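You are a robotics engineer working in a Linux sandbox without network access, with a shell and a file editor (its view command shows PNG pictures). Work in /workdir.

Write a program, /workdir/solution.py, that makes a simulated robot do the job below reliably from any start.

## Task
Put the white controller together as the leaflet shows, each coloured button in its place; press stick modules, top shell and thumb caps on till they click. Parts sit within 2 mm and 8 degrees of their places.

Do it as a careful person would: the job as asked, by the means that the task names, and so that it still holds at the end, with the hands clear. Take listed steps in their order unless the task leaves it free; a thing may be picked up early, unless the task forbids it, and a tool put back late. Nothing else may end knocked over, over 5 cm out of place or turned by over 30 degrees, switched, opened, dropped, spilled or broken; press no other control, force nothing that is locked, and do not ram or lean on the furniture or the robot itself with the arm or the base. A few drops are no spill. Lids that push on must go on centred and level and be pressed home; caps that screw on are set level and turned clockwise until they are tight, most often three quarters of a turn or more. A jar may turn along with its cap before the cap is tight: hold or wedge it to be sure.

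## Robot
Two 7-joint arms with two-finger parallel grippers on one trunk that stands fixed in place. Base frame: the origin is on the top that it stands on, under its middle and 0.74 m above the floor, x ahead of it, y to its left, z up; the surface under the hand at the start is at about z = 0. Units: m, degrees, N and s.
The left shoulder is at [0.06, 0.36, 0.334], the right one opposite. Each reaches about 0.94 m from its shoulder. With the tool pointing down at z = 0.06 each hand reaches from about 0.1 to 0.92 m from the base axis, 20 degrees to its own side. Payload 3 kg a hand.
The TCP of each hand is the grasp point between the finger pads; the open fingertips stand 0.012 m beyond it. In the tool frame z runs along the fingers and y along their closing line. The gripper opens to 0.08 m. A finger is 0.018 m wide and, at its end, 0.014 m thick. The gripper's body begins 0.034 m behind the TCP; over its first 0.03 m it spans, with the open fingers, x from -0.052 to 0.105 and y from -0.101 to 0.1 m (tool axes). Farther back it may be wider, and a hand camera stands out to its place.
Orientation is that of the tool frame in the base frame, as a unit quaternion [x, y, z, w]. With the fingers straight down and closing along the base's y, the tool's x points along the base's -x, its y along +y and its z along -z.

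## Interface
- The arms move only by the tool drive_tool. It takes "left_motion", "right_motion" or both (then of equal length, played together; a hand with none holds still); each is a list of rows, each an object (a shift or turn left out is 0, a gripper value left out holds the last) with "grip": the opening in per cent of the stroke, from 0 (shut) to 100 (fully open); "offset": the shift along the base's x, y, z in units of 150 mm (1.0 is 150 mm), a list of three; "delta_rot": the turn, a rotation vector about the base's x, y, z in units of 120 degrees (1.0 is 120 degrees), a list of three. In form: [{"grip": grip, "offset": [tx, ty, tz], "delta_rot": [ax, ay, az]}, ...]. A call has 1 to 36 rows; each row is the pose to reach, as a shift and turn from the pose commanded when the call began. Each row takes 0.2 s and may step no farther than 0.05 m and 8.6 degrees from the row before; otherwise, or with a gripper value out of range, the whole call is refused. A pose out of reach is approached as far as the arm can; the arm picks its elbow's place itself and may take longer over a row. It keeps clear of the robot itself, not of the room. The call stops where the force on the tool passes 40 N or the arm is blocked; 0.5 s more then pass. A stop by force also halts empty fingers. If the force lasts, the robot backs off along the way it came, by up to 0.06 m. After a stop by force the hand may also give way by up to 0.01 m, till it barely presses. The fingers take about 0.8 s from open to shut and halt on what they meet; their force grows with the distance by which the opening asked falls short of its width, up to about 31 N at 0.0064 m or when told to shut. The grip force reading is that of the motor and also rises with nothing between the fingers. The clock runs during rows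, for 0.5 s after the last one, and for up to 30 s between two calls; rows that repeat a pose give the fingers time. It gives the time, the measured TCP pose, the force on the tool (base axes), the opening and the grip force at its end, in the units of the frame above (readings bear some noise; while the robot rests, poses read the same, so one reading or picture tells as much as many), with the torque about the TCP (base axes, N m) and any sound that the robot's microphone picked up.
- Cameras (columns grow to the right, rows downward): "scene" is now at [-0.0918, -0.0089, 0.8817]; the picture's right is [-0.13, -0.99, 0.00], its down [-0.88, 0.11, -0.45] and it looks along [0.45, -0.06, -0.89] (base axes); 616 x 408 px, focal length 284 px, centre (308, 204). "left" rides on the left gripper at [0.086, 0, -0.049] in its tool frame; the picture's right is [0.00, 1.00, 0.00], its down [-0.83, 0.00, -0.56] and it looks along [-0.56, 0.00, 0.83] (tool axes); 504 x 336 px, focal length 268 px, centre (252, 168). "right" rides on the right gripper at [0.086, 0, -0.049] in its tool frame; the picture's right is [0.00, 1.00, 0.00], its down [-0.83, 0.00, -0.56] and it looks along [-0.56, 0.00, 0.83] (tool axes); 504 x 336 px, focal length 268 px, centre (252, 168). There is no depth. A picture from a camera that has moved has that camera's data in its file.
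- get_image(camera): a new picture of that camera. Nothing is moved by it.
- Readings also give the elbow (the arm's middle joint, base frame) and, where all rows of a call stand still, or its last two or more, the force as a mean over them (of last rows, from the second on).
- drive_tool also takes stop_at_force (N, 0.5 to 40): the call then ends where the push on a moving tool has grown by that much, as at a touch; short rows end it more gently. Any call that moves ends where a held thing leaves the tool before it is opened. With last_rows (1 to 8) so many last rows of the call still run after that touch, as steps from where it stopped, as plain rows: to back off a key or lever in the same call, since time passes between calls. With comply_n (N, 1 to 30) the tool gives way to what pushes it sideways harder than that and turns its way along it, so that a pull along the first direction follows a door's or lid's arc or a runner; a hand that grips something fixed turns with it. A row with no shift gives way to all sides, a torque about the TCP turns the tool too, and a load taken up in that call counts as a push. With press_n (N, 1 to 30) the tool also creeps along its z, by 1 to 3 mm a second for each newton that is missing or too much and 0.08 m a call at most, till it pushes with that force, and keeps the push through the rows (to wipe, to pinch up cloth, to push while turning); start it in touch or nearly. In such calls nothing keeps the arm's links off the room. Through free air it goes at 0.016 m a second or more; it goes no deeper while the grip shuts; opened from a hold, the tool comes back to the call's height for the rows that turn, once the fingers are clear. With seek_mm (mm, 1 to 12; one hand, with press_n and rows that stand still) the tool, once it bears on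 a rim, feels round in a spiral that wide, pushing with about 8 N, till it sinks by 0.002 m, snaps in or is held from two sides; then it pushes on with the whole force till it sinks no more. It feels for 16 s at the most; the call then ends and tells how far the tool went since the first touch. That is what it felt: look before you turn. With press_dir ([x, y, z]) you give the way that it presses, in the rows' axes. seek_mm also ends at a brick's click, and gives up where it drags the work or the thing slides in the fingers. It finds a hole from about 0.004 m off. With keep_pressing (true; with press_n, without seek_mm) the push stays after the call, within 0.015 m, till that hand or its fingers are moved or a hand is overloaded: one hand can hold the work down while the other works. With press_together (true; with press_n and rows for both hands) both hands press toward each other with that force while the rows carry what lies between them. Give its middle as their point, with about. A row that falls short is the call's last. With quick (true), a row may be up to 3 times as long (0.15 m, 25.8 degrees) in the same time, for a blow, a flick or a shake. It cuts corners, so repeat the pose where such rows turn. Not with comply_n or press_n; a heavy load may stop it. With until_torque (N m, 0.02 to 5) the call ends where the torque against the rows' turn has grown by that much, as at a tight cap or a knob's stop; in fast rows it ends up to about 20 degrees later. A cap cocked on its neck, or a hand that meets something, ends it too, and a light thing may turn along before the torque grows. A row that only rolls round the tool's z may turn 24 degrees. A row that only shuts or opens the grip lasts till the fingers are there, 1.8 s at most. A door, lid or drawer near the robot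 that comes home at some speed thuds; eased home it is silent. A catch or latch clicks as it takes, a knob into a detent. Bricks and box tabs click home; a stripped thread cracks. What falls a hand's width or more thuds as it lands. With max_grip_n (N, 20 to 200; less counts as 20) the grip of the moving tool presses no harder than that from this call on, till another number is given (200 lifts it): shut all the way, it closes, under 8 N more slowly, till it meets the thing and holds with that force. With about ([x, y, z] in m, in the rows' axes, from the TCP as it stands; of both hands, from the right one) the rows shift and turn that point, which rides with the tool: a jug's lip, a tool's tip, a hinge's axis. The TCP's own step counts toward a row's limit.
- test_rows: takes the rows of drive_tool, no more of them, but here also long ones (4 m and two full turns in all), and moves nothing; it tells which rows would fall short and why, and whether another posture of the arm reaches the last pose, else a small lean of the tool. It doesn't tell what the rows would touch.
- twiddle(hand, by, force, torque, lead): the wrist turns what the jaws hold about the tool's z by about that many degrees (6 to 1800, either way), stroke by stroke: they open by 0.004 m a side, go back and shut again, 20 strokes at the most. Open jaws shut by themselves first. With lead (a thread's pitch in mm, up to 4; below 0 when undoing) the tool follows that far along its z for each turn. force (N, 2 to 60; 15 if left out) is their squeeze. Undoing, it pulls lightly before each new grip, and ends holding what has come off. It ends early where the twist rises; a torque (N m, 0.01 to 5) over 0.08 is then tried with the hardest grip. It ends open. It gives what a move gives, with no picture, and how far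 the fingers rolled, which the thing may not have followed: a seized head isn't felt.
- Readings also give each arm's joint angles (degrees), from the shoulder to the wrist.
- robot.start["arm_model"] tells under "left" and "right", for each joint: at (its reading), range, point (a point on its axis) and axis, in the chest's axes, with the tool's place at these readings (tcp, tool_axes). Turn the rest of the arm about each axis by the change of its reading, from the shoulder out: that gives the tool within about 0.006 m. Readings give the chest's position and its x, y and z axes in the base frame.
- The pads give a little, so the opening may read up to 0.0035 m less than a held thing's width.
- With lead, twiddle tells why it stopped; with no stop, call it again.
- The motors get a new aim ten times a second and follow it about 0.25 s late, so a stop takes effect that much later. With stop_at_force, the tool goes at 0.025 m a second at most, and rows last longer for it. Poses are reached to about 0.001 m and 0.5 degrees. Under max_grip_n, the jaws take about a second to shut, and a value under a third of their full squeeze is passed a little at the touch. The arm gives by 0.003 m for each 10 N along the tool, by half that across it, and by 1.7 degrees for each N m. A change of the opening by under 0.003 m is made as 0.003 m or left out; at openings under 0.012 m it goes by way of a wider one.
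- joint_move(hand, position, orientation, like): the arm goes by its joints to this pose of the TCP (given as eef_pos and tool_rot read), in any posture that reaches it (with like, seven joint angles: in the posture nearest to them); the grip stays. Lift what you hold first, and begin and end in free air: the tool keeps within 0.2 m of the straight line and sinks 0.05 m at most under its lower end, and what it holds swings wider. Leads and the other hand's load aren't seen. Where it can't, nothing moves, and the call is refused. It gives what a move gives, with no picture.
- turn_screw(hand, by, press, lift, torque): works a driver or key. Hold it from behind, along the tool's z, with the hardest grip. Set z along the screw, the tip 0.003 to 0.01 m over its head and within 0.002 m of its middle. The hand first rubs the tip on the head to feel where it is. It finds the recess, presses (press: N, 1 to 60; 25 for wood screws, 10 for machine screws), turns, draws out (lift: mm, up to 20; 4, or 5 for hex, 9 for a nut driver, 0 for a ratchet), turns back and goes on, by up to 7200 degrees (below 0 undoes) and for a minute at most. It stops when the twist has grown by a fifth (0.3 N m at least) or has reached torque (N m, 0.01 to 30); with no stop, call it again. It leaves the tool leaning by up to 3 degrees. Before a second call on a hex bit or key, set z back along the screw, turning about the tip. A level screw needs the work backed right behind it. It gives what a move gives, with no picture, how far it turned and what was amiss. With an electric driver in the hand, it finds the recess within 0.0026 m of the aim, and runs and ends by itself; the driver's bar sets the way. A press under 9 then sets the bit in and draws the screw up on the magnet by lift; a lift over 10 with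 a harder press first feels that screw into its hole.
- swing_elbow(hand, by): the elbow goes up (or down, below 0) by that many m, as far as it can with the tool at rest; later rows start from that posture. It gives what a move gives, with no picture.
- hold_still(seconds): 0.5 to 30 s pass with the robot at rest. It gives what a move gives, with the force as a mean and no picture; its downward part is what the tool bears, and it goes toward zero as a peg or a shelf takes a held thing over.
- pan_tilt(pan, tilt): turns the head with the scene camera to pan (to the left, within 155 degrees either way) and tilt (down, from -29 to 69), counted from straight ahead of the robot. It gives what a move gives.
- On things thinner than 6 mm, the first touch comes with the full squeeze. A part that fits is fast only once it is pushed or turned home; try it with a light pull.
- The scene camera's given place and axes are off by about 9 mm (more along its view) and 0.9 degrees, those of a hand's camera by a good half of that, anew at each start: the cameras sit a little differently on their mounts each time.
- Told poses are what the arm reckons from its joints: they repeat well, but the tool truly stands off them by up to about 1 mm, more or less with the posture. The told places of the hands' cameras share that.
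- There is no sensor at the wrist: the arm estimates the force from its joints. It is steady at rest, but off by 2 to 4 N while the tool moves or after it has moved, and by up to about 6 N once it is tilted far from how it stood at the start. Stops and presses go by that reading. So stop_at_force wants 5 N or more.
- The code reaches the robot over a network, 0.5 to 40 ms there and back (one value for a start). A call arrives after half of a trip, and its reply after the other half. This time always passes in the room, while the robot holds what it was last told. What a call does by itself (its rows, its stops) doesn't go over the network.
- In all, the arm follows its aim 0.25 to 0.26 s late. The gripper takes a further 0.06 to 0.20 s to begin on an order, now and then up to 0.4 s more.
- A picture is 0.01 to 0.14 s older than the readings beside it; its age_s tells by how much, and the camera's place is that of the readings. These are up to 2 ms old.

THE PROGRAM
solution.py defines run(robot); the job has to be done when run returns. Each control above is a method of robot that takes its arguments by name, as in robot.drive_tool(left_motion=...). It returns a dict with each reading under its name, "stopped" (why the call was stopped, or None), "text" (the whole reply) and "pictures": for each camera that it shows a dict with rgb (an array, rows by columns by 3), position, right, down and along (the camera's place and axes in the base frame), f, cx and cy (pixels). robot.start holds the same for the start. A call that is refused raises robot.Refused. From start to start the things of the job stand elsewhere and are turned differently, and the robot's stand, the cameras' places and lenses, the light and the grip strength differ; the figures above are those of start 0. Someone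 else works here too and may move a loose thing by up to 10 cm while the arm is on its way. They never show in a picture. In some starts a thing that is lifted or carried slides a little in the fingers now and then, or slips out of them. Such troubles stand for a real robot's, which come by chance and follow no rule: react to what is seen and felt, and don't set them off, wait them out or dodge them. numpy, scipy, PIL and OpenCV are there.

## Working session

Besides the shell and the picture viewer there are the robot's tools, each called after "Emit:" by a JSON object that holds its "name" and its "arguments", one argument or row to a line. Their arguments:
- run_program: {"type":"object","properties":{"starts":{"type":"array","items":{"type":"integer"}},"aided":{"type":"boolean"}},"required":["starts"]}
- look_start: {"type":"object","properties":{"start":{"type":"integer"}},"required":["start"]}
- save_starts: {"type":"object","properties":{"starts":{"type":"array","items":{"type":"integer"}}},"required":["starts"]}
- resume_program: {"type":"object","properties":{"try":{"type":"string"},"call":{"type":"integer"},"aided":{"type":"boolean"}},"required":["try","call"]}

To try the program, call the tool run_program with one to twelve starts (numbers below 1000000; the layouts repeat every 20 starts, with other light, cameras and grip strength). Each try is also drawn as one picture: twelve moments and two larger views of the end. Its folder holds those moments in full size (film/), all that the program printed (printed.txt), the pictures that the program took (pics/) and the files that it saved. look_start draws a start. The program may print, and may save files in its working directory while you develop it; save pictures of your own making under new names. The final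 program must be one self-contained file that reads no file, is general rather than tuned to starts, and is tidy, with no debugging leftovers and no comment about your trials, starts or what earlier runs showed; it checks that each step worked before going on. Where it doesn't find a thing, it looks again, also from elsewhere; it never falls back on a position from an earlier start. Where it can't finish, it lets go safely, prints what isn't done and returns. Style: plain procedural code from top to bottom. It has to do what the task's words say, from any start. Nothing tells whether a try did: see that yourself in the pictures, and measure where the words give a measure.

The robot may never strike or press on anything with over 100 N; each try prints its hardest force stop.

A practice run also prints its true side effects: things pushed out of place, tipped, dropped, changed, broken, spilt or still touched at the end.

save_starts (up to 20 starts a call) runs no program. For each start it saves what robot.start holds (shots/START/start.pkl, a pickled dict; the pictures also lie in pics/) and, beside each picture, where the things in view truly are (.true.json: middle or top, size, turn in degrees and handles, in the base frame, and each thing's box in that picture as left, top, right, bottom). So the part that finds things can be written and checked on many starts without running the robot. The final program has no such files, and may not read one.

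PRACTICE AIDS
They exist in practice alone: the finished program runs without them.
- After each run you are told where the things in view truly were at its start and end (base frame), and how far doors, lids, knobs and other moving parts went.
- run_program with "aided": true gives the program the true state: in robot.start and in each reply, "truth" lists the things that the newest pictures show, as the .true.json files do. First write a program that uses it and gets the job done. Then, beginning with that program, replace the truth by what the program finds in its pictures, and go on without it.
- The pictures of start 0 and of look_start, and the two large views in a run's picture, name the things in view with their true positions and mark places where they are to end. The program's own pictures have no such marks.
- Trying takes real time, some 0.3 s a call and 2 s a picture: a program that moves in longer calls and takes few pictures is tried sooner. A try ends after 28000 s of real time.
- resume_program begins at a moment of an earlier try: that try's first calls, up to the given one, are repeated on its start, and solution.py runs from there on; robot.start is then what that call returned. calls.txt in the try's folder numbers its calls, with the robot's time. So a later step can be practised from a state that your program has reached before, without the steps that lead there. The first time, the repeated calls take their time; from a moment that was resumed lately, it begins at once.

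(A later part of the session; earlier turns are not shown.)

```bash
cd /workdir; cat src/e_see.py
```

```text
# ---------------------------------------------------------------- finding things

def floor_at(points):
    """The height of the tray or the table under each point."""
    local = apply(inv(state.base), points) - TRAY_MIDDLE
    return state.base[2, 3] - TRAY_SIZE[2] * (np.abs(local[..., :2]) > TRAY_SIZE[:2] / 2).any(-1)


def pixels_of(view, points):
    return project(view, apply(inv(camera_of(view)), points))


def colours_of(view, points, blur=0.7):
    """Log lightness, log red to green and log blue to green at the points, against the tray's; and which are in sight."""
    if ('colour', blur) not in view.fields:
        logs = np.log(cv2.GaussianBlur(view.rgb.astype(np.float32), (0, 0), blur) + 6)
        view.fields['colour', blur] = logs @ np.float32([[1 / 3, 1, 0], [1 / 3, -1, -1], [1 / 3, 0, 1]])
    pixels = pixels_of(view, points)
    seen = lookup(view.free, pixels, cv2.BORDER_CONSTANT) > 0.99
    return lookup(view.fields['colour', blur], pixels) - state.white[view.camera], seen


def balance_white(views):
    points = apply(state.base, [(u, v, 0) for u in range(-250, 251, 10) for v in range(-110, 121, 10)])
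    samples = [colours[seen] for colours, seen in (colours_of(view, points) for view in views)]
    state.white[views[0].camera] = state.white[views[0].camera] + np.median(np.vstack(samples), 0)


def likeness(kind, colours, shaded=False):
    """How like the kind's the colours are, from 0 to 1; in the shade of the hand they are less sure."""
    shade, doubt = ((-0.3, 0, 0), (1.1, 0.09, 0.09)) if shaded else ((0, 0, 0), (0.4, 0.06, 0.06))
    misses = [norm((colours - colour - shade) / (doubt + norm(colour[1:]) * np.array([0, 0.17, 0.17])), axis=-1)
              for colour in kind.colours]
    return 1 / (1 + 0.25 * np.min(misses, 0) ** 2) ** 2


def colour_match(kind, views, pose):
    sights = [colours_of(view, apply(pose, kind.shape.inside)) for view in views]
    samples = np.vstack([colours[seen] for colours, seen in sights])
    shaded = min(view.told[2, 3] for view in views) < 110
    return likeness(kind, samples.mean(0), shaded) if len(samples) > 20 else 0.0


def behind_leaflet(view, points):
    """Which of the points show against the leaflet or are hidden by it."""
    if state.leaflet is None:
        return np.zeros(points.shape[:-1], bool)
    eye, local = apply(inv(state.leaflet), camera_of(view)[:3, 3]), apply(inv(state.leaflet), points)
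    share = eye[2] / np.maximum(eye[2] - local[..., 2], 1e-6)
    crossing = eye + (local - eye) * share[..., None]
    return (abs(crossing[..., 0]) < LEAFLET_SIZE[0] / 2) & (crossing[..., 1] > 8) & (crossing[..., 1] < LEAFLET_SIZE[1])


def table_cells():
    """Points a little above the floor, 2 mm apart, in rows along the tray."""
    u, v = np.meshgrid(np.arange(-480, 560, 2.0), np.arange(-260, 320, 2.0))
    points = apply(state.base, np.dstack([u, v, 0 * u]))
    points[..., 2] = floor_at(points) + 9
    return points


def contrast_map(views, window, kind=None):
    """How much each cell stands out from the floor around it (in the kind's colour, if one is given)."""
    points = table_cells()
    total, weight = 0, 1e-3
    for view in views:
        colours, seen = colours_of(view, points, 1.0)
        seen &= ~behind_leaflet(view, points)
        coded = np.full(colours.shape, 128, np.uint8)
        for cells in (seen & (points[..., 2] == level) for level in np.unique(points[seen, 2])):
            coded[cells] = np.clip((colours[cells] - np.median(colours[cells], 0)) * 80 + 128.5, 0, 255)
        contrast = norm((coded - cv2.medianBlur(coded, window // 4 * 2 + 1).astype(float)) / 80 * [1, 3, 3], axis=2)
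        share = seen * unit(camera_of(view)[:3, 3] - points)[..., 2] ** 4
        total = total + share * contrast ** 2 / (contrast ** 2 + 0.25 ** 2) * (likeness(kind, colours) if kind else 1)
        weight = weight + share
    lines = [cv2.morphologyEx(total / weight, cv2.MORPH_OPEN, np.ones(size)) for size in ((1, window // 2), (window // 2, 1))]
    return total / weight - np.maximum(*lines)


def likely_spots(kind, views, contrast, known):
    """The places where a blob of this kind's size and colour stands out, best first, away from the known things."""
    points, contrast = table_cells(), contrast.copy()
    for thing in known:
        cells = np.zeros(contrast.shape, np.uint8)
        for cell in (apply(thing.pose, thing.kind.shape.sparse) - points[0, 0]) @ state.base[:3, :2] / 2:
            cv2.circle(cells, cell.round().astype(int).tolist(), 5 if thing.kind.name == 'lower shell' else 2, 1, -1)
        contrast[ndimage.binary_fill_holes(cells)] = 0
    for hand in SIDE:
        contrast[norm((points - shoulder(hand))[..., :2], axis=2) < BODY_RADIUS - 10] = 0
    if state.leaflet is not None:
        across, _, out = np.moveaxis(apply(inv(state.leaflet), points), -1, 0)
        contrast[(abs(across) < LEAFLET_SIZE[0] / 2 + 5) & (out < 0)] = 0
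    scale = 1 + np.sqrt(kind.shape.size[0] * kind.shape.size[1]) / 6
    blobs = cv2.GaussianBlur(contrast, (0, 0), scale) - cv2.GaussianBlur(contrast, (0, 0), 2 * scale)
    peaks = (blobs == ndimage.maximum_filter(blobs, int(2 * scale))) & (blobs > 0.025)
    ranks = [blob * colour_match(kind, views, frame(spot - kind.shape.middle)) for spot, blob in zip(points[peaks], blobs[peaks])]
    return [points[peaks][k] for k in np.argsort(ranks)[::-1] if ranks[k] > 0.004]


def resting_poses(kind, spot):
    """The ways in which such a part can rest at the spot: on the tray, on the table or across the tray's edge."""
    shape, step = kind.shape, min(20, 340 / kind.shape.size.max())
    around = spot + np.c_[circle(shape.radius + 6), np.zeros(40)]
    floors = floor_at(around)
    turns = [(flat(0, 0, 0, yaw) @ frame(rotvec=(0, tilt, 0)) @ flat(0, 0, 0, roll), floor)
             for tilt in kind.tilts for yaw in np.arange(0, 360 if tilt % 180 else kind.period, step)
             for roll in range(0, kind.period if tilt % 180 else 1, 90) for floor in np.unique(floors)]
    if np.ptp(floors) and kind.name not in ('lower shell', 'top shell'):
        uphill = unit((around - spot).T @ (floors - floors.mean()))
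        turns += [(frame(rotvec=np.cross(uphill, [0, 0, angle])) @ turn, floor) for turn, floor in turns
                  if floor == floors.min() and tilt_of(turn) < 1 for angle in np.array([200, 400, 600]) / shape.size[:2].min()
                  if angle < 40]
    return [flat(*spot[:2], floor) @ frame(-apply(turn, shape.middle) * [1, 1, 0] - [0, 0, apply(turn, shape.sparse)[:, 2].min()]) @ turn
            for turn, floor in turns]


def match_at(kind, views, spot, radius, step=1.5, hints=()):
    """The best fit of such a part near the spot, as a thing with a score from 0 to 1."""
    views = [view for view in views if colours_of(view, spot[None])[1][0]]
    found, tried = [Record(kind=kind, pose=flat(*spot), score=0.0)], []
    for _, pose in scan(kind.shape, views, [*hints, *resting_poses(kind, spot)], radius, step) if views else ():
        if len(tried) < 5 and all(pose[:3, 2] @ other[:3, 2] < 0.95 or abs(pose[2, 3] - other[2, 3]) > 4 for other in tried):
            tried.append(pose)
            tilt = 0.3 if tilt_of(pose) % 180 < 1 else 4
            pose, match = fit_pose(kind.shape, views, pose, [3, 3, 0.3 + tilt / 4, tilt, tilt, 5], (3, 2, 1.5))
            floor = floor_at(apply(pose, kind.shape.middle))
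            if tilt_of(pose) < 5 and abs(pose[2, 3] - floor) < 2:
                pose = flat(*pose[:2, 3], floor, yaw_of(pose))
            score = match * colour_match(kind, views, pose) ** 0.5 * (0.85 if tilt_of(pose) > 135 else 1)
            found.append(Record(kind=kind, pose=pose, score=score))
    state.tries = found  #dev
    return max(found, key=lambda thing: thing.score)


def middle_of(thing):
    return apply(thing.pose, thing.kind.shape.middle)


def find_leaflet(views):
    """The leaflet's pose: x along its foot, y up the sheet, z out of its face."""
    width, height = LEAFLET_SIZE
    panels = [(x, y, 100.8, 88) for x in (-151.2, -50.4, 50.4, 151.2) for y in (141, 228.5)]
    panels += [(x, 52, 201.6, 90) for x in (-100.8, 100.8)]
    sheet = build([(box(width, height, 0, height / 2), -1, 0)] + [(box(w, h, x, y), 0, 0.1) for x, y, w, h in panels], 6.0)
    guess = state.base @ flat(0, 180, -TRAY_SIZE[2])
    tries = [guess @ flat(0, 0, 0, yaw) @ frame(rotvec=(62, 0, 0)) for yaw in range(-12, 13, 3)]
    return fit_pose(sheet, views, scan(sheet, views, tries, 120, 4, 300)[0][1], [5, 5, 0.3, 0.1, 0.3, 1])


def overlap(first, second):
    reach = sum(np.sort(thing.kind.shape.size)[1] for thing in (first, second)) / 2
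    return norm((middle_of(first) - middle_of(second))[:2]) < 0.65 * reach


def find_parts(views, kinds, known):
    """The parts of these kinds (one entry for each part wanted) that the views show beside the known things."""
    candidates, contrast = [], contrast_map(views, 70)
    for kind in sorted({kind.name: kind for kind in kinds}.values(), key=lambda kind: -kind.shape.radius):
        large, sure = kind.shape.radius > 40, [thing for thing in candidates if thing.score > 0.5]
        for spot in likely_spots(kind, views, contrast_map(views, 400, kind) if large else contrast, known + sure)[:2 if large else 24]:
            thing = match_at(kind, views, spot, *((40, 3) if large else (min(5 + 0.9 * kind.shape.radius, 20), 1.5)))
            if any(other.kind is kind and overlap(thing, other) for other in state.refuted):
                thing.score *= 0.4
            candidates.append(thing)
            if thing.score > 0.5 and not any(overlap(thing, other) for other in sure):
                sure.append(thing)
            if sum(other.kind is kind for other in sure) >= kinds.count(kind):
                break
    found = []
    state.candidates = candidates  #dev
    for thing in sorted(candidates, key=lambda thing: -thing.score * thing.kind.shape.radius ** 0.2):
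        wanted = sum(other.kind is thing.kind for other in found) < kinds.count(thing.kind)
        if wanted and thing.score > 0.18 and not any(overlap(thing, other) for other in known + found):
            found.append(thing)
    return found


def read_buttons(views):
    """The kinds of button that the leaflet's view from above shows left, top, right and bottom, or None."""
    kinds = [kind for name, kind in state.kinds.items() if name.endswith(' button')]
    hues = unit(np.array([kind.colours[0, 1:] for kind in kinds]))
    dots = np.array([(-8.6, 0, 0), (0, 8.6, 0), (8.6, 0, 0), (0, -8.6, 0)]) + (129.5, 64.5, 0)
    shifts = np.array([(x, y, 0) for x in range(-12, 13) for y in range(-12, 13)])
    readings = []
    for view in views:
        colours, seen = colours_of(view, apply(state.leaflet, shifts[:, None] + dots))
        for order in permutations(range(4)):
            alike = np.exp(8 * ((unit(colours[..., 1:]) * hues[list(order)]).sum(2) - 1))
            strength = norm(colours[..., 1:], axis=2) * alike * seen
            readings.append(((strength.min(1) + strength.mean(1) / 2).max(), order))
    (best, order), *others = sorted(readings, reverse=True)
    log('dots', best, order, max(score for score, other in others if other != order))  #dev
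    clear = best > 0.3 and all(score < 0.85 * best for score, other in others if other != order)
    return [kinds[k] for k in order] if clear else None
```

```bash
cd /workdir; cat src/f_plan.py src/h_job.py
```

```text
# ---------------------------------------------------------------- room for the hand

def obstacles(*ignored):
    """Points on everything that the hand must keep off, apart from the floor."""
    clouds = [apply(thing.pose, thing.kind.shape.sparse) for thing in state.things if thing not in (*ignored, state.load)]
    edge = np.array([(u, v, 0) for u in np.arange(-270, 271, 3) for v in (-130, 130)]
                    + [(u, v, 0) for v in np.arange(-130, 131, 3) for u in (-270, 270)]) + TRAY_MIDDLE
    pegs = [(*point, 7) for peg in ((-34.7, 34.6), (34.7, 34.6), (-76.2, 3), (76.2, 3), (0, -34.5)) for point in circle(4, *peg)[::4]]
    clouds += [apply(state.base, edge), apply(state.base, pegs)]
    if state.leaflet is not None:
        sheet = [(x, y, 3) for x in np.arange(-212, 213, 8) for y in np.arange(0, 310, 8)]
        sides = [(x, y, z) for x in (-212, 212) for y in np.arange(0, 310, 8) for z in range(-140, 0, 10)]
        clouds.append(apply(state.leaflet, sheet + sides))
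    return np.vstack(clouds)


def blocks_with_load(gap):
    if state.load is None:
        return hand_blocks(gap)
    points = apply(state.load.held, state.load.kind.shape.sparse)
    return np.vstack([hand_blocks(gap), [(points.min(0), points.max(0))]])


def room(tool, blocks, cloud):
    """The least distance of the blocks from the cloud and the robot's body, up to 20 mm; heights, being better known,
    count threefold."""
    def beyond(points):
        return np.maximum(blocks[:, None, 0] - points, points - blocks[:, None, 1])

    corners = apply(tool, corners_of(blocks))
    if (corners[:, 2] - floor_at(corners)).min() < 0.4 or abs(apply(inv(state.base), corners)[:, 0]).max() > 560:
        return -1.0
    body = apply(inv(tool), shoulder('left' if tool[1, 3] > 0 else 'right') - np.outer(range(0, 340, 10), (0, 0, 1)))
    from_body = norm(np.maximum(beyond(body), 0), axis=2).min() - BODY_RADIUS
    local = apply(inv(tool), cloud)
    outside = beyond(local[((local > blocks[:, 0].min(0) - 20) & (local < blocks[:, 1].max(0) + 20)).all(1)])
    distances = norm(np.maximum(outside, 0) * [1, 1, 3], axis=2) + np.minimum(outside.max(2), 0)
    return min(distances.min(initial=20.0), from_body)


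def strain(hand, tool):
    """A cost that grows as the arm nears the limits of its joints or leaves the room over the table; infinite beyond."""
    wrist, elbow, (_, _, _, bend, twist, fold, roll) = joints_for(hand, tool)
    spare = np.array([(25 + SIDE[hand] * (shoulder(hand) - elbow)[1]) / 1.5, bend - 22, 2 * (171 - bend), 95 - abs(twist),
                      fold + 26, 158 - abs(roll + 45), (wrist[2] - 100) / 2, 480 - abs(apply(inv(state.base), wrist)[0])])
    return 6 * np.exp(-spare / 12).sum() if spare.min() > 0 else np.inf


def pose_cost(hand, tool, gap, cloud):
    """A cost for strain, for being near the cloud and for being like a pose that has failed before."""
    cost = strain(hand, tool)
    distance = room(tool, hand_blocks(gap), cloud) if cost < np.inf else 0
    if distance < 0.4:
        return np.inf
    changes = [inv(pose) @ tool for other, pose in state.failed if other == hand]
    return cost + 10 / distance + 8 * sum(norm(change[:3, 3]) < 18 and norm(rotvec_of(change)) < 20 for change in changes)


def change_cost(hand, tool):
    """A small cost for changing hands or turning the tool."""
    return norm(rotvec_of(inv(state.aim[hand]) @ tool)) / 90 if hand == state.hand else 2.5


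def cheapest(options, finish, slack=1.0):
    """Of options (cost, ...), the plan with the least cost; finish(...) gives the further cost and the plan."""
    least, best = np.inf, None
    for cost, *option in sorted(options, key=lambda option: option[0]):
        if cost + slack >= least:
            break
        further, plan = finish(*option)
        if cost + further < least:
            least, best = cost + further, plan
    return least, best


# ---------------------------------------------------------------- choosing grips

def seat_pose(seat):
    """Where the seat is; what carries it is taken to stand upright at its own seat's height."""
    if seat.parent is None:
        return state.things[0].pose @ seat.pose
    carrier = seat.parent.filled.pose
    ideal = seat_pose(seat.parent)
    turn = wrap(yaw_of(carrier) - yaw_of(ideal), seat.parent.kind.period)
    return flat(*carrier[:2, 3], ideal[2, 3], yaw_of(ideal) + turn) @ seat.pose


def carrier_of(seat):
    return seat.parent.filled if seat.parent else state.things[0]


def carried_by(carrier):
    """The part of the assembly and all that sits on it."""
    seats = [seat for seat in state.seats if seat.filled and carrier_of(seat) is carrier]
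    return [carrier] + [thing for seat in seats for thing in carried_by(seat.filled)]


def plan_insertion(thing, seat):
    """A grip from above with which the part can be both taken and put in its seat, or None."""
    kind, cloud = thing.kind, obstacles(thing)
    if tilt_of(thing.pose) > 7:
        return None
    level = flat(*thing.pose[:3, 3], yaw_of(thing.pose))
    options = []
    for hand, tip, offset in product(SIDE, kind.tips, kind.offsets):
        holds = [(turn, width, flat(0, 0, 0, turn - 90) @ tool_at((offset, 0, tip + 12), 0)) for turn, width, _ in kind.grips]
        placings = {turn: pose_cost(hand, seat_pose(seat) @ hold, width + 5, cloud) for turn, width, hold in holds}
        for turn, width, hold in holds:
            placing, other = min((cost + abs(wrap(other + yaw_of(seat_pose(seat)) - turn - yaw_of(level))) / 300, other)
                                 for other, cost in placings.items() if (other - turn) % kind.period == 0)
            cost = placing + change_cost(hand, level @ hold) + kind.tips.index(tip) + 0.4 * (offset != kind.offsets[0])
            plan = dict(hand=hand, thing=thing, width=width, tool=level @ hold, held=inv(hold), turn=flat(0, 0, 0, other - turn))
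            options += [(cost + extra, Record(gap=width + play, **plan)) for play, extra in ((10, 0), (5, 1.5))]
    return cheapest(options, lambda plan: (pose_cost(plan.hand, plan.tool, plan.gap, cloud), plan))[1]


def righting(kind, held):
    """The lean at which to put down a part so that it ends as upright as can be, how far it must then fall, and a cost."""
    pitch = np.degrees(np.arctan2(*(DOWN @ held)[[0, 2], 2]))
    choices = []
    for tilt in {*kind.tilts, *(-tilt for tilt in kind.tilts)}:
        final = np.clip(wrap(tilt - pitch), *LEANS)
        rest = abs(wrap(pitch + final - tilt))
        if rest < (10 if kind.shape.size[0] < 10 else 22):
            tool = tool_at((0, 0, 0), 0, final)
            fall = max(0, apply(tool @ held, kind.shape.sparse)[:, 2].min() - apply(tool, corners_of(hand_blocks(0)))[:, 2].min() + 0.8)
            choices.append((abs(tilt) / 3 + (rest / 11) ** 2 + fall ** 2 / 4 + (final / 45) ** 2, final, fall))
    return min(choices, default=(np.inf, 0.0, 0.0))


def rough_holds(thing):
    """Grips for a part in any pose, the tool leaning or not: cost, tool pose, the part's pose in the tool, width."""
    kind = thing.kind
    half, low, high = kind.patch
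    patch = np.array([(x, 0, z) for x in np.linspace(-half, half, 1 + min(int(half), 6)) for z in np.linspace(low, high, 12)])
    is_round = len(kind.grips) > 4
    for turn, width, place in [*kind.grips[::2 if is_round and tilt_of(thing.pose) < 7 else 1], *kind.spare]:
        grip = flat(0, 0, 0, turn - 90) @ flat(place, 0)
        square = thing.pose @ grip
        slope, yaw = np.degrees(np.arctan2(square[2, 1], norm(square[:2, 1]))), heading(square[:3, 1]) - 90
        if abs(slope) > (8 if is_round else 25):
            continue
        levelled = nudged(square, np.r_[0, 0, 0, apply(flat(0, 0, 0, yaw), (-slope, 0, 0))], patch.mean(0))
        centre, bottom = apply(levelled, patch.mean(0)), apply(thing.pose, kind.shape.sparse)[:, 2].min()
        for lean, along, lift in product((-32, -22, -11, 0, 13, 26, 39, 51), range(-14, 15, 2), (1.2, 3, 5.5, 8.8)):
            height = bottom + lift + 12 * np.cos(np.radians(lean)) + 9 * abs(np.sin(np.radians(lean)))
            tool = flat(*centre[:2], height, yaw) @ tool_at((along, 0, 0), 0, lean)
            x, _, z = apply(inv(tool) @ levelled, patch).T
            bite = np.mean((abs(x) < 8.3) & (z < 11.3) & (z > -7))
            if bite > 0.2:
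                held = inv(tool) @ levelled @ inv(grip)
                cost = 1.2 / bite + abs(slope) / 8 + (lean / 45) ** 2 + abs(place) / 4 + righting(kind, held)[0]
                yield cost, tool, held, width, lean


def free_spots(thing):
    """Places on the tray for putting a part down, each with a cost for being crowded or far; and what is in the way."""
    spots = apply(state.base, [(u, v, 0) for u in range(-240, 241, 20) for v in range(-100, 111, 20)])
    cloud = obstacles(thing)
    clutter = cKDTree(cloud[(cloud[:, 2] > state.base[2, 3] + 1) & (cloud[:, 2] < 80), :2])
    half = thing.kind.shape.size[:2].min() / 2
    free = clutter.query(spots[:, :2])[0] - half
    inside = (TRAY_SIZE[:2] / 2 - abs(apply(inv(state.base), spots) - TRAY_MIDDLE)[:, :2]).min(1) - half
    costs = 90 / np.clip(free, 1, 70) + norm(spots - middle_of(thing), axis=1) / 200
    return [(cost, spot) for cost, spot, ok in zip(costs, spots, (free > 10) & (inside > 14)) if ok], clutter


def plan_put_down(hand, thing, held, gap, places, cloud):
    """The cost and the tool pose for putting a held part down at a free place; if it is to lie, where it can be raised.
    A large part is turned toward the way it is to go in."""
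    def finish(tool, spot):
        points = apply(tool @ held, np.vstack([shape.inside, shape.sparse[::4]]))
        free = clutter.query(points[:, :2])[0].min()
        if free < 8 or floor_at(points).min() < state.base[2, 3]:
            return np.inf, tool
        cost = pose_cost(hand, frame((0, 0, 0.5)) @ tool, gap, cloud) + max(0, 2 - free / 10)
        if cost < np.inf and tilt_of(tool @ held) > 45:
            cost += min(pose_cost(other, tool_at(spot + (0, 0, 18), heading((tool @ held)[:3, 2]) + flip, lean), gap + 15, cloud)
                        for other in SIDE for flip, lean in zip((180, 0), LEANS))
        return cost, tool

    shape, (spots, clutter), options = thing.kind.shape, places, []
    _, lean, fall = righting(thing.kind, held)
    for yaw in range(0, 360, 30):
        tool = tool_at((0, 0, 0), yaw, lean)
        points = apply(tool @ held, shape.sparse)
        foot = np.r_[points.mean(0)[:2], points[:, 2].min() - fall]
        askew = abs(yaw_of(inv(state.base) @ tool @ held)) / 40 if shape.radius > 40 else 0
        options += [(cost + askew, frame(spot - foot) @ tool, spot) for cost, spot in spots]
    return cheapest(options, finish)


def plan_move(thing, *ignored):
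    """A grip with which the part can be taken and put down at a free place, upright if that can be done, or None."""
    cloud, places, put_downs = obstacles(thing, *ignored), free_spots(thing), {}

    def finish(plan, key):
        cost = pose_cost(plan.hand, plan.tool, plan.gap, cloud)
        if cost < np.inf and key not in put_downs:
            put_downs[key] = plan_put_down(plan.hand, thing, plan.held, plan.gap, places, cloud)[0]
        return cost + put_downs.get(key, np.inf) - 4, plan

    options, arms = [], {}
    for cost, tool, held, width, lean in rough_holds(thing):
        for hand in SIDE if cost < np.inf else ():
            key = hand, lean, round(yaw_of(tool @ DOWN))
            if key not in arms:
                arms[key] = strain(hand, tool) < np.inf and change_cost(hand, tool) + 4
            options += [(cost + arms[key] + extra, Record(hand=hand, thing=thing, width=width, gap=width + play, tool=tool,
                                                         held=held, turn=None), key)
                        for play, extra in ((10, 0), (5, 1.5)) if arms[key]]
    return cheapest(options, finish)[1]


def choose_plan(seat):
    """What to do next for the seat: put a part in, move one to where that can be done, or move its neighbour away."""
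    def nearest(things, place):
        return sorted(things, key=lambda thing: norm(middle_of(thing) - place) * (thing is not state.inspected))

    loose = [thing for thing in state.things if not thing.seated]
    wanted = nearest([thing for thing in loose if thing.kind is seat.kind], seat_pose(seat)[:3, 3])
    for thing in wanted:
        plan = plan_insertion(thing, seat) or plan_move(thing)
        if plan:
            return plan
    for thing in wanted:
        neighbours = nearest([other for other in loose if other is not thing], middle_of(thing))[:3]
        for other, ignored in [(other, [other]) for other in neighbours] + [(other, neighbours) for other in neighbours]:
            plan = plan_move(thing, *ignored) and plan_move(other)
            if plan:
                return plan
    return None
# ---------------------------------------------------------------- the job

def make_seats(buttons):
    """The seats in the order of the leaflet, each given in the frame of the part that carries it."""
    seats = []

    def add(name, x, y, z, on=None, proud=1.6, press_at=((0, 0),)):
        seats.append(Record(kind=state.kinds[name], pose=flat(x, y, z), parent=on, proud=proud, press_at=press_at,
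                            filled=None, clicked=False))
        return seats[-1]

    add('battery', 0, -3, 2.9)
    add('motor', -58.5, -48, 2.9)
    add('motor', 58.5, -48, 2.9)
    board = add('board', 0, 0, 12.1, proud=2.5)
    modules = [add('module', x, -13, 3.4, board, proud=1.9) for x in (-15, 15)]
    add('direction pad', -42, 4, 3.4, board)
    pad = add('button pad', 42, 4, 3.4, board)
    for kind, (x, y) in zip(buttons, ((-12.5, 0), (0, 12.5), (12.5, 0), (0, -12.5))):
        add(kind.name, x, y, 2, pad, proud=2.2)
    add('top shell', 0, 0, 12.6, proud=4.0, press_at=((0, 14), (-58, -14), (60, -18)))
    for module in modules:
        add('cap', 0, 0, 15.4, module, proud=4.2)
    return seats


def calibrate(hand):
    """Find how the hand's camera sits; gives the lower shell's pose as measured by that."""
    shell = state.things[0]
    for distance in (170, 200):
        state.robot.tag = 'cal'  #dev
        views = [look(hand, apply(shell.pose, (0, -13, 8)), -yaw * SIDE[hand], lean, distance)
                 for yaw, lean in ((-30, 0), (10, 30), (90, 0), (135, 30), (180, 0))]
        pose, match = fit_mount(hand, shell.kind.shape, views, shell.pose)
        log('cal', hand, pose[:3, 3], yaw_of(pose), match)  #dev
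        if match > 0.3:
            return flat(*pose[:3, 3], yaw_of(pose))
    raise Stuck('the lower shell could not be measured')


def read_leaflet():
    """Find the leaflet, and read from it where each button goes."""
    for distance in (400, 340, 460):
        state.robot.tag = 'leaflet'  #dev
        views = [look('left', apply(state.base, (0, 255, 170)), yaw, -25, distance) for yaw in (-25, 5)]
        leaflet, match = find_leaflet(views)
        log('leaflet', leaflet[:3, 3], match)  #dev
        if match > 0.3:
            state.leaflet = leaflet
            buttons = read_buttons(views + [look('left', apply(leaflet, (129.5, 64.5, 0)), -15, -5, 220)])
            if buttons:
                return buttons
    raise Stuck('the leaflet could not be read')


def look_over():
    """Find the lower shell, the leaflet and the parts."""
    for hand in SIDE:
        shift(hand, z=max(0, 330 - state.aim[hand][2, 3]))
    park('left')
    for variant in range(4):
        views = survey(variant)
        by_hand = [[view for view in views if view.camera == hand] for hand in SIDE]
        for own in by_hand:
            balance_white(own)
        shells = [thing for own in by_hand for thing in find_parts(own, [state.kinds['lower shell']], [])]
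        log('shells', [(thing.pose[:3, 3], yaw_of(thing.pose), thing.score) for thing in shells])  #dev
        if shells:
            break
    else:
        raise Stuck('the lower shell was not found')
    shell = Record(kind=shells[0].kind, pose=max(shells, key=lambda thing: thing.score).pose, seated=True)
    state.base, state.things = shell.pose, [shell]
    state.base = shell.pose = calibrate('left')
    state.seats = make_seats(read_leaflet())
    change = inv(shell.pose) @ calibrate('right')
    share = 0.5 if norm(change[:3, 3]) < 2.5 else 1
    state.base = shell.pose = shell.pose @ flat(*share * change[:3, 3], share * yaw_of(change))
    for own in by_hand:
        balance_white(own)
    find_loose_parts(views)


def run(robot):
    robot = Recorder(robot)  #dev
    state.robot, state.reading, state.kinds = robot, robot.start, make_kinds()
    state.aim = {hand: tool_pose(hand) for hand in SIDE}
    state.base = flat(340, 0, 7, -90)
    try:
        look_over()
        for seat in state.seats:
            if not seat.filled:
                install(seat)
    except (Stuck, robot.Refused) as reason:
        left = [seat.kind.name for seat in state.seats if not seat.filled]
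        print('Not finished:', reason, '- still to be put in:', ', '.join(left) or 'everything')
        log('STUCK', reason)  #dev
        if state.load:
            put_down(state.hand)
    finally:  #dev
        robot.dump()  #dev
    park(state.hand)
```

```bash
cd /workdir; cat src/g_act.py; cat rec.py; cat exp/inj.py
```

```text
# ---------------------------------------------------------------- travelling and looking

def points_of(thing):
    return apply(thing.pose, thing.kind.shape.sparse)


def raised(hand, pose, height):
    lowest = apply(pose, corners_of(blocks_with_load(opening(hand))))[:, 2].min()
    return frame((0, 0, max(0, height - lowest))) @ pose


def at_ease(hand, pose, height):
    """An upright tool pose near this one, well within reach and well away from the leaflet."""
    numbers = tool_numbers(hand, pose)
    local = apply(inv(state.base), numbers[:3])
    span = (apply(state.base, (local[0], min(local[1], 50), 0)) - shoulder(hand))[:2]
    position = np.r_[shoulder(hand)[:2] + unit(span) * np.clip(norm(span), 380, 680), max(numbers[2], height)]
    middle = easy_yaw(hand, position)
    return tool_at(position, np.clip(numbers[6], middle - 135, middle + 135))


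def glide(hand, goal, grip):
    """Go up, across and down to the goal by the clearest way. True if the tool got there."""
    def trouble(way):
        stations = [pose for first, last in zip(way, way[1:]) for pose in way_between(hand, first, last, 25)]
        return sum((strain(hand, pose) == np.inf) + 3 * max(0, 1 - room(pose, blocks, cloud) / 6) for pose in stations[:-1])

    cloud, blocks, start = obstacles(), blocks_with_load(max(opening(hand), grip or 0)), state.aim[hand]
    height = 8 + max([points_of(thing)[:, 2].max() for thing in state.things if thing is not state.load] + [35])
    detour = [start, at_ease(hand, start, 130), at_ease(hand, goal, 130), goal]
    ways = [[raised(hand, pose, height + rise) for pose in way] for way in ([start, goal], detour) for rise in (0, 50)]
    way = min(ways, key=trouble)
    log('  way', [w is way for w in ways].index(True), trouble(way))  #dev
    poses = []
    for first, last in zip([start] + way, way + [goal]):
        if not np.allclose(first, last, atol=0.01):
            poses += way_between(hand, first, last, 25 if state.load else 40) + [last]
    return drive(hand, poses + [goal], grip)


def travel(hand, goal, grip=None):
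    """Go to the goal; an empty hand covers the high part of the way by the joints. True if the tool got there."""
    start = state.aim[hand]
    if not state.load and (max(start[2, 3], goal[2, 3]) > HIGH or abs(state.reading[hand + '_joint angles'][2]) > 25):
        if start[2, 3] > HIGH or glide(hand, at_ease(hand, start, HIGH + 20), grip):
            swing(hand, goal if goal[2, 3] > HIGH else at_ease(hand, goal, HIGH + 20))
    arrived = glide(hand, goal, grip)
    if not arrived and (not state.load or holding(hand)):
        state.failed.append((hand, goal))
    return arrived


def park(hand):
    travel(hand, tool_at((500, 420, 420) if hand == 'left' else (640, -270, 420), -45 * SIDE[hand]), 80)


def use(hand):
    if state.hand != hand:
        park(state.hand)
    state.hand = hand


def look(hand, target, yaw, lean, distance):
    use(hand)
    travel(hand, viewing_pose(target, yaw, lean, distance), 80)
    return photo(hand)


def two_views(hand, pose, lift, grip=None):
    """Pictures from beside and above the tool pose and from straight above it; None if the hand did not get there."""
    near, cloud, gap = frame((0, 0, lift)) @ pose, obstacles(), max(opening(hand), grip or 0)
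    steps = apply(flat(0, 0, 0, tool_numbers(hand, pose)[6]),
                  [(40, 0, 28), (15, 35, 28), (15, -35, 28), (-15, 30, 28), (-15, -30, 28), (0, 0, 40)])
    limit = max(8, pose_cost(hand, near, 0, cloud) + 2)
    far = min((frame(step) @ near for step in steps), key=lambda far: max(pose_cost(hand, far, gap, cloud), limit))
    if travel(hand, far, grip):
        first = photo(hand)
        if move(hand, frame((0, 0, 28)) @ near, near, step=15, rest=2):
            return [first, photo(hand)]
    if not state.load or holding(hand):
        state.failed.append((hand, pose))
    return None


def survey(variant):
    """Pictures of the whole table from above; each variant takes them from other places."""
    x, y = ((350, 0), (300, 60), (410, -60), (260, -30))[variant % 4]
    rows = {'right': (-320, -190, -60), 'left': (210, 70)}
    state.robot.tag = 'survey'  #dev
    return [look(hand, (max(x, 350 if abs(row) > 300 else 0), row + y, 7), -90 * SIDE[hand], 30, 270)
            for hand in sorted(SIDE, key=lambda hand: hand != state.hand) for row in rows[hand]]


def find_loose_parts(views):
    """Find all the parts that are still to be put in."""
    state.things, state.inspected = [thing for thing in state.things if thing.seated], None
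    for thing in find_parts(views, [seat.kind for seat in state.seats if not seat.filled], state.things):
        state.things.append(Record(kind=thing.kind, pose=thing.pose, seated=False))
        log('  found', thing.kind.name, middle_of(thing), 'tilt %.0f score %.2f' % (tilt_of(thing.pose), thing.score))  #dev


def inspect(plan):
    """Look closely at the part that the plan is to take. False if it is not there."""
    hand, thing, shape = plan.hand, plan.thing, plan.thing.kind.shape
    use(hand)
    state.inspected = None
    tips, heights = apply(plan.tool, corners_of(hand_blocks(plan.gap)))[:, 2].min(), points_of(thing)[:, 2]
    state.robot.tag = 'pick'  #dev
    views = two_views(hand, plan.tool, heights.max() + max(0, state.base[2, 3] - heights.min()) + 8 - tips, plan.gap)
    if not views:
        return True
    seen = match_at(thing.kind, views, middle_of(thing), 12, 1.0 if shape.radius < 40 else 2.0, [thing.pose])
    log('  seen', thing.kind.name, middle_of(seen), 'moved', middle_of(seen) - middle_of(thing), 'tilt %.1f yaw %.0f score %.2f' % (tilt_of(seen.pose), yaw_of(seen.pose), seen.score))  #dev
    if seen.score < 0.27:
        state.refuted.append(thing)
        return False
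    thing.pose, state.inspected = seen.pose, thing
    if tilt_of(seen.pose) < 0.1:
        pose = fit_pose(shape, views, seen.pose, [1, 1, 1.2, 0, 0, 2], (2, 1.5))[0]
        thing.pose = flat(*pose[:2, 3], seen.pose[2, 3], yaw_of(pose))
    return True


# ---------------------------------------------------------------- keeping track of the assembly

def cover_of(thing):
    """What may hide a part of the assembly."""
    return [other for other in state.things if (other.seated or other is state.load) and other is not thing]


def fit_seated(thing, views, pose, spread):
    return fit_pose(thing.kind.shape, views, pose, spread, (3, 2, 1.5), cover_of(thing))


def blend(thing, pose, gain, along):
    """Take the thing that part of the way to a measured pose, and those others along with it."""
    change = gain * np.r_[(pose - thing.pose)[:2, 3], 0, 0, 0, wrap(yaw_of(pose) - yaw_of(thing.pose))]
    change = nudged(thing.pose, change) @ inv(thing.pose)
    for other in along:
        other.pose = change @ other.pose


def follow_assembly(views, radius):
    """Measure where the assembly is, looking for it within the radius. Gives its outer shell's pose as seen, or None."""
    seated = [thing for thing in state.things if thing.seated]
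    shell = [thing for thing in seated if thing.kind.name.endswith('shell')][-1]
    tries = [nudged(shell.pose, [0, 0, z, 0, 0, yaw]) for z in (-0.7, 0.7) for yaw in np.linspace(-1, 1, 11) * radius / 3]
    guesses = scan(shell.kind.shape, views, tries, radius, 1 + radius / 60, 300, cover_of(shell))[:3]
    fits = [fit_seated(shell, views, start, [1.5, 1.5, 1, 0, 0, 1]) for start in [shell.pose] + [pose for _, pose in guesses]]
    pose, match = max(fits, key=lambda fit: fit[1] * (1.15 if fit is fits[0] else 1))
    log('  assembly %.2f' % match, (pose - shell.pose)[:3, 3], '%.2f' % (yaw_of(pose) - yaw_of(shell.pose)))  #dev
    if match < 0.3:
        return None
    blend(shell, pose, 1 if norm((pose - shell.pose)[:2, 3]) > 1.5 else 0.6, seated)
    return pose


def realign(seat, views):
    """Measure where the seat is. Gives how far from the place so reckoned it shows, or None if it is not seen."""
    carrier, pose = carrier_of(seat), follow_assembly(views, 12)
    if seat.kind.name == 'cap':
        return None if pose is None else np.zeros(3)
    if seat.parent:
        pose, match = fit_seated(carrier, views, carrier.pose, [1.5, 1.5, 1, 0, 0, 0.7])
        log('  carrier', carrier.kind.name, '%.2f' % match, (pose - carrier.pose)[:3, 3], '%.2f' % (yaw_of(pose) - yaw_of(carrier.pose)))  #dev
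        if match < 0.22:
            return None
        blend(carrier, pose, 0.45, carried_by(carrier))
    return None if pose is None else (pose - carrier.pose)[:3, 3]


# ---------------------------------------------------------------- handling

def settle(hand, goal, tolerance=0.4):
    """Take up what the arm is short of the goal."""
    for share in (1, 0.7, 0.7):
        miss = goal[:3, 3] - tool_pose(hand)[:3, 3]
        if norm(miss[:2]) < tolerance and abs(miss[2]) < 0.8 or not shift(hand, *np.clip(miss * share, -2, 2), stop_at_force=8):
            break


def squeeze_for(width):
    return width - 8 if width > 18 else 0.0


def holding(hand):
    return opening(hand) > squeeze_for(state.load.width) + 1.5


def let_go(hand, gap):
    drive(hand, [state.aim[hand]] * 2, gap)
    state.load = None
    shift(hand, z=12, step=4)


def reach_down(plan):
    """Bring the open fingers down beside the part, beside a thin one until they touch the floor. True if they are there."""
    hand, tool = plan.hand, plan.tool
    elsewhere = norm(rotvec_of(inv(state.aim[hand]) @ tool)) > 8 or norm((state.aim[hand] - tool)[:2, 3]) > 4
    if elsewhere and not travel(hand, frame((0, 0, 30)) @ tool, plan.gap):
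        return False
    move(hand, frame((0, 0, state.aim[hand][2, 3] - tool[2, 3])) @ tool, grip=plan.gap, rest=1)
    if move(hand, frame((0, 0, 5)) @ tool, step=5, stop_at_force=8):
        settle(hand, frame((0, 0, 5)) @ tool, 0.6)
        shift(hand, z=-6.5 if plan.thing.kind.patch[2] < 4 else -5, step=1.7, stop_at_force=8)
    return norm((tool_pose(hand) - tool)[:3, 3]) < 2.7


def fit_held(views, held, spread, reaches):
    """The share of edges matched and the pose in the tool of the part in the hand."""
    def placed(values, view):
        return inv(state.mount[view.camera]) @ nudged(held, values, shape.middle)

    shape = state.load.kind.shape
    values, match = fit_edges(shape, views, placed, spread, reaches)
    return match, nudged(held, values, shape.middle)


def grasp(plan):
    """Take the part, see how it shows between the fingers and lift it a little. True if it is in the hand."""
    hand, thing = plan.hand, plan.thing
    state.inspected = None
    if reach_down(plan):
        miss = (inv(plan.tool) @ tool_pose(hand))[:3, 3]
        drive(hand, [state.aim[hand]] * 2, squeeze_for(plan.width))
        state.load, thing.width, thing.held = thing, plan.width, frame(-miss * [1, 0, 1]) @ plan.held
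        if holding(hand) and opening(hand) < plan.width + 2:
            state.robot.tag = 'grasp'  #dev
            views = [photo(hand)]
            thing.match, thing.shown = max((fit_held(views, flat(x, 0) @ thing.held, [1, 0.5, 0.1, 0.3, 0.3, 1], (4, 3, 2, 1.5))
                                            for x in (0, -1.5, 1.5)), key=lambda fit: fit[0])
            log('  taken %.2f' % thing.match, (thing.shown - thing.held)[:3, 3], 'gap %.1f' % opening(hand))  #dev
            if thing.match > 0.35 and norm((thing.shown - thing.held)[:3, 3]) > 2:
                thing.held = thing.shown
            shift(hand, z=10, step=4)
            return True
    log('  GRASP FAILED', (tool_pose(hand) - plan.tool)[:3, 3], opening(hand))  #dev
    state.failed.append((hand, plan.tool))
    let_go(hand, plan.gap)
    return False


def sits_firm(views):
    """True if the part shows in the fingers as it did before; otherwise its new place there is estimated."""
    thing = state.load
    match, shown = fit_held(views, thing.shown, [0.7, 0.5, 0.1, 0.3, 0.3, 1], (3, 2, 1.5))
    log('  held %.2f' % match, (shown - thing.shown)[:3, 3], rotvec_of(shown @ inv(thing.shown)))  #dev
    if match > 0.6 * thing.match and norm((shown - thing.shown)[:3, 3]) < 1.1:
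        return True
    starts = [nudged(thing.shown, [x, 0, z, 0, pitch, 0]) for x, z, pitch in product((-3, 0, 3), (0, 3, 6), (-12, 0, 12))]
    thing.match, shown = max((fit_held(views, start, [2, 0.5, 1, 1, 6, 1], (6, 4, 3, 2, 1.5)) for start in starts),
                             key=lambda fit: fit[0])
    log('  SLID %.2f' % thing.match, (shown - thing.shown)[:3, 3], rotvec_of(shown @ inv(thing.shown)))  #dev
    if thing.match > 0.25:
        thing.held = thing.shown = shown
    return False


def put_down(hand):
    """Stand the held part at a free place, or else where it came from."""
    thing = state.load
    for _ in range(3):
        tool = plan_put_down(hand, thing, thing.held, thing.width + 8, free_spots(thing), obstacles())[1]
        tool = thing.pose @ inv(thing.held) if tool is None else tool
        log('  put down', tool_numbers(hand, tool), 'tilt', tilt_of(tool @ thing.held))  #dev
        state.robot.tag = 'put'  #dev
        if travel(hand, frame((0, 0, 12)) @ tool) and sits_firm([photo(hand)]) or not holding(hand):
            break
    kept = holding(hand)
    if kept:
        points = apply(state.aim[hand], np.vstack([apply(thing.held, thing.kind.shape.sparse), corners_of(hand_blocks(0))]))
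        shift(hand, z=(floor_at(points) - points[:, 2]).max() + 0.2, step=2, stop_at_force=7)
    thing.pose = tool_pose(hand) @ thing.held
    if tilt_of(thing.pose) < 25:
        thing.pose = flat(*thing.pose[:2, 3], floor_at(thing.pose[:3, 3]), yaw_of(thing.pose))
    let_go(hand, thing.width + 8)
    shift(hand, z=15)
    return kept


def press(hand, forces):
    """Push down, harder each time, until there is a click."""
    clicks = state.clicks
    for force in forces:
        shift(hand, z=-3 - force / 3, step=1, stop_at_force=force)
        if state.clicks > clicks:
            return True
    return False


def push_in(hand, seat, goal):
    """Lower the held part into its seat, feeling for the way in if it meets a rim. True if it went down."""
    def height():
        return tool_pose(hand)[2, 3] - goal[2, 3]

    kind, clicks = seat.kind, state.clicks
    shift(hand, z=-height() - 3, step=0.8, stop_at_force=8)
    say(hand, 'touch', goal)  #dev
    if height() > seat.proud + kind.clicks / 2 and holding(hand):
        drive(hand, [state.aim[hand]] * 2, press_n=9, seek_mm=3)
        state.aim[hand] = tool_pose(hand)
        say(hand, 'sought', goal)  #dev
        log('  SEEK', (tool_pose(hand) - goal)[:3, 3], [v for k, v in state.reading.items() if 'seek' in k or 'felt' in k], state.reading['text'].split('head pan')[-1][15:400].replace('\n', ' | '))  #dev
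    if kind.clicks and height() < seat.proud + 0.5 and holding(hand):
        seat.clicked = state.clicks > clicks or press(hand, (18, 26))
    return seat.clicked or height() < seat.proud - kind.clicks / 2


def insert(plan, seat):
    """Put the held part in its seat and let go. False if it is still in the hand or was lost."""
    hand, thing, kind = plan.hand, plan.thing, plan.thing.kind
    state.robot.tag = 'hover'  #dev
    views = two_views(hand, seat_pose(seat) @ plan.turn @ inv(thing.held), kind.entry + 12)
    if not views or not holding(hand) or kind.shape.radius < 40 and realign(seat, views) is None:
        return False
    goal = seat_pose(seat) @ plan.turn @ inv(thing.held)
    if room(frame((0, 0, 1)) @ goal, hand_blocks(plan.width), obstacles()) < -1:
        return False
    goal = frame(getattr(state, 'inject', lambda: (0, 0, 0))()) @ goal  #dev
    for nudge in [(0, 0), (1.2, 0), (-1.2, 0), (0, 1.2), (0, -1.2)]:
        if not holding(hand) or not sits_firm(views):
            return False
        above = frame((*nudge, kind.entry + 1.5)) @ goal
        move(hand, above, step=6, stop_at_force=8)
        settle(hand, above)
        say(hand, 'above', above)  #dev
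        if push_in(hand, seat, goal):
            thing.pose = seat_pose(seat) @ plan.turn
            let_go(hand, plan.width + 5)
            return True
        shift(hand, z=goal[2, 3] + kind.entry + 3 - state.aim[hand][2, 3], step=3, rest=2)
        state.robot.tag = 'retry'  #dev
        views = [photo(hand)]
    return False


def check_seated(hand, thing, seat, tool):
    """Look at the part in its seat and note its pose. Gives that pose in the seat's frame, or None if it is not seen."""
    state.robot.tag = 'check'  #dev
    views = two_views(hand, tool, max(0, points_of(thing)[:, 2].max() + 20 - tool[2, 3]), 60)
    if not views:
        return None
    bias = None if thing.kind.name == 'top shell' else realign(seat, views)
    turn = round(yaw_of(inv(seat_pose(seat)) @ thing.pose) / thing.kind.period) * thing.kind.period
    home = frame((0, 0, 0) if bias is None else bias) @ seat_pose(seat) @ flat(0, 0, 0, turn)
    fits = [fit_seated(thing, views, frame((0, 0, z)) @ home, [1.5, 1.5, 1.5, 4, 4, 3]) for z in (0, 2.5)]
    pose, match = fits[fits[1][1] > 1.25 * fits[0][1]]
    off = inv(home) @ pose
    log('  CHECK', thing.kind.name, '%.2f' % match, off[:3, 3], rotvec_of(off), seat.clicked, '%.2f %.2f' % (fits[0][1], fits[1][1]))  #dev
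    thing.pose = seat_pose(seat) @ flat(0, 0, 0, turn) @ off
    return off if match > 0.22 else None


def press_home(hand, thing, seat, tool):
    """Push a part that is in place but has not clicked with the closed fingertips."""
    top = thing.kind.shape.points[:, 2].max()
    for x, y in seat.press_at:
        above = tool_at(apply(thing.pose, (x, y, top + 24)), tool_numbers(hand, tool)[6])
        if not seat.clicked and travel(hand, above, 0):
            shift(hand, z=-16, step=2, stop_at_force=8)
            seat.clicked = press(hand, (24, 33))
            shift(hand, z=12, step=4)


def confirm(hand, thing, seat):
    """True if the part that was put in has clicked or is seen to sit right; one yet to click is pressed home first."""
    tool, put = thing.pose @ inv(thing.held), inv(seat_pose(seat)) @ thing.pose
    off = None if seat.clicked else check_seated(hand, thing, seat, tool)
    if off is not None and seat.kind.clicks and norm(off[:2, 3]) < 2.5:
        press_home(hand, thing, seat, tool)
        off = None if seat.clicked else check_seated(hand, thing, seat, tool)
    if seat.clicked:
        thing.pose = seat_pose(seat) @ put
        return True
    if off is None or norm(off[:2, 3]) > 2.5 or off[2, 3] > (0.8 if seat.kind.clicks else 2) or tilt_of(off) > 7:
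        return False
    thing.pose = seat_pose(seat) @ put @ flat(*off[:2, 3] / 2, 0, yaw_of(off) / 2)
    return True


def carry_out(plan, seat):
    """Take the part and put it in its seat or down elsewhere. False if something went otherwise than planned."""
    hand, thing = plan.hand, plan.thing
    if not grasp(plan):
        return False
    if plan.turn is not None and insert(plan, seat):
        if confirm(hand, thing, seat):
            thing.seated, seat.filled = True, thing
        return True
    if holding(hand):
        return put_down(hand) and plan.turn is None
    log('  LOST')  #dev
    let_go(hand, plan.gap)
    return False


def look_again(seat, variant):
    """Look the whole table over, and the assembly closely."""
    views = survey(variant)
    follow_assembly(views, 100)
    state.robot.tag = 'close'  #dev
    target = apply(state.things[0].pose, (0, -13, 15))
    close = [look(state.hand, target, -yaw * SIDE[state.hand], lean, 160) for yaw, lean in ((0, 0), (90, 30), (170, 0))]
    realign(seat, close)
    find_loose_parts(views)


def install(seat):
    """Fetch a part of the seat's kind and put it in; after each mishap, look the whole table over again."""
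    log('STEP', seat.kind.name, 't=%.0f' % state.reading['t'])  #dev
    mishaps = 0
    for _ in range(45):
        plan = choose_plan(seat)
        if plan: log('  plan', plan.thing.kind.name, plan.hand, 'direct' if plan.turn is not None else 'move', tool_numbers(plan.hand, plan.tool), plan.gap)  #dev
        if not plan: log('  NO PLAN')  #dev
        ready = plan and state.inspected is plan.thing and plan.hand == state.hand
        if not plan or not (carry_out(plan, seat) if ready else inspect(plan)):
            mishaps += 1
            if mishaps > 8:
                break
            look_again(seat, mishaps)
        if seat.filled:
            return
    raise Stuck('the ' + seat.kind.name + ' could not be put in')
# ---- development recorder
import pickle, time
class Recorder:
    def __init__(self, robot):
        self.robot = robot; self.start = robot.start; self.Refused = robot.Refused
        self.pics = []; self.tag = ''; self.last = robot.start; self.truth = {}; self.n = 0; self.what = ''
    def __getattr__(self, name):
        def call(**kw):
            reply = getattr(self.robot, name)(**kw); self.n += 1
            if name == 'get_image':
                d = dict(reply['pictures'][kw['camera']]); d.update(name=self.tag, cam=kw['camera'], truth=reply.get('truth'), call=self.n,
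                    mount={k: v.copy() for k, v in state.mount.items()}, white=dict(state.white), base=state.base.copy(), leaflet=state.leaflet,
                    things=[(t.kind.name, t.pose.copy(), t.seated, t.held.copy() if t is state.load else None) for t in state.things],
                    read={k: v for k, v in self.last.items() if k not in ('pictures', 'truth', 'text', 'arm_model')})
                self.pics.append(d)
            elif 't' in reply: self.last = reply
            return reply
        return call
    def dump(self): pickle.dump(self.pics, open('pics.pkl', 'wb'))
np.set_printoptions(precision=2, suppress=True, linewidth=200)
def log(*a):
    with open('log.txt', 'a') as f: print(*a, file=f)
def say(h, what, goal):
    r = state.reading
    extra = {k[:24]: str(v)[:70 if k != 'stopped' else 12] for k, v in r.items() if not any(k.startswith(a) for a in ('left_', 'right_', 'chest', 'head', 'text', 'pictures', 'truth', 'right joints', 'left joints', 'stops so', 'arm_model')) and k != 't' and v is not None}
    T = tool_pose(h)
    log('      #%d' % state.robot.n, h[0], what or state.robot.what, T[:3, 3].round(1), 'err', (T - goal)[:3, 3].round(1), 'F', r[h + '_contact_force'], 'gap %.1f' % opening(h), np.round(r[h + '_joint angles']).astype(int), extra or '')
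import itertools
_k=itertools.count()
def _inj():
    a=np.radians(137.5*next(_k)); e=(2.0*np.cos(a),2.0*np.sin(a),0); log('  INJECT',np.round(e,1)); return e
state.inject=_inj
```

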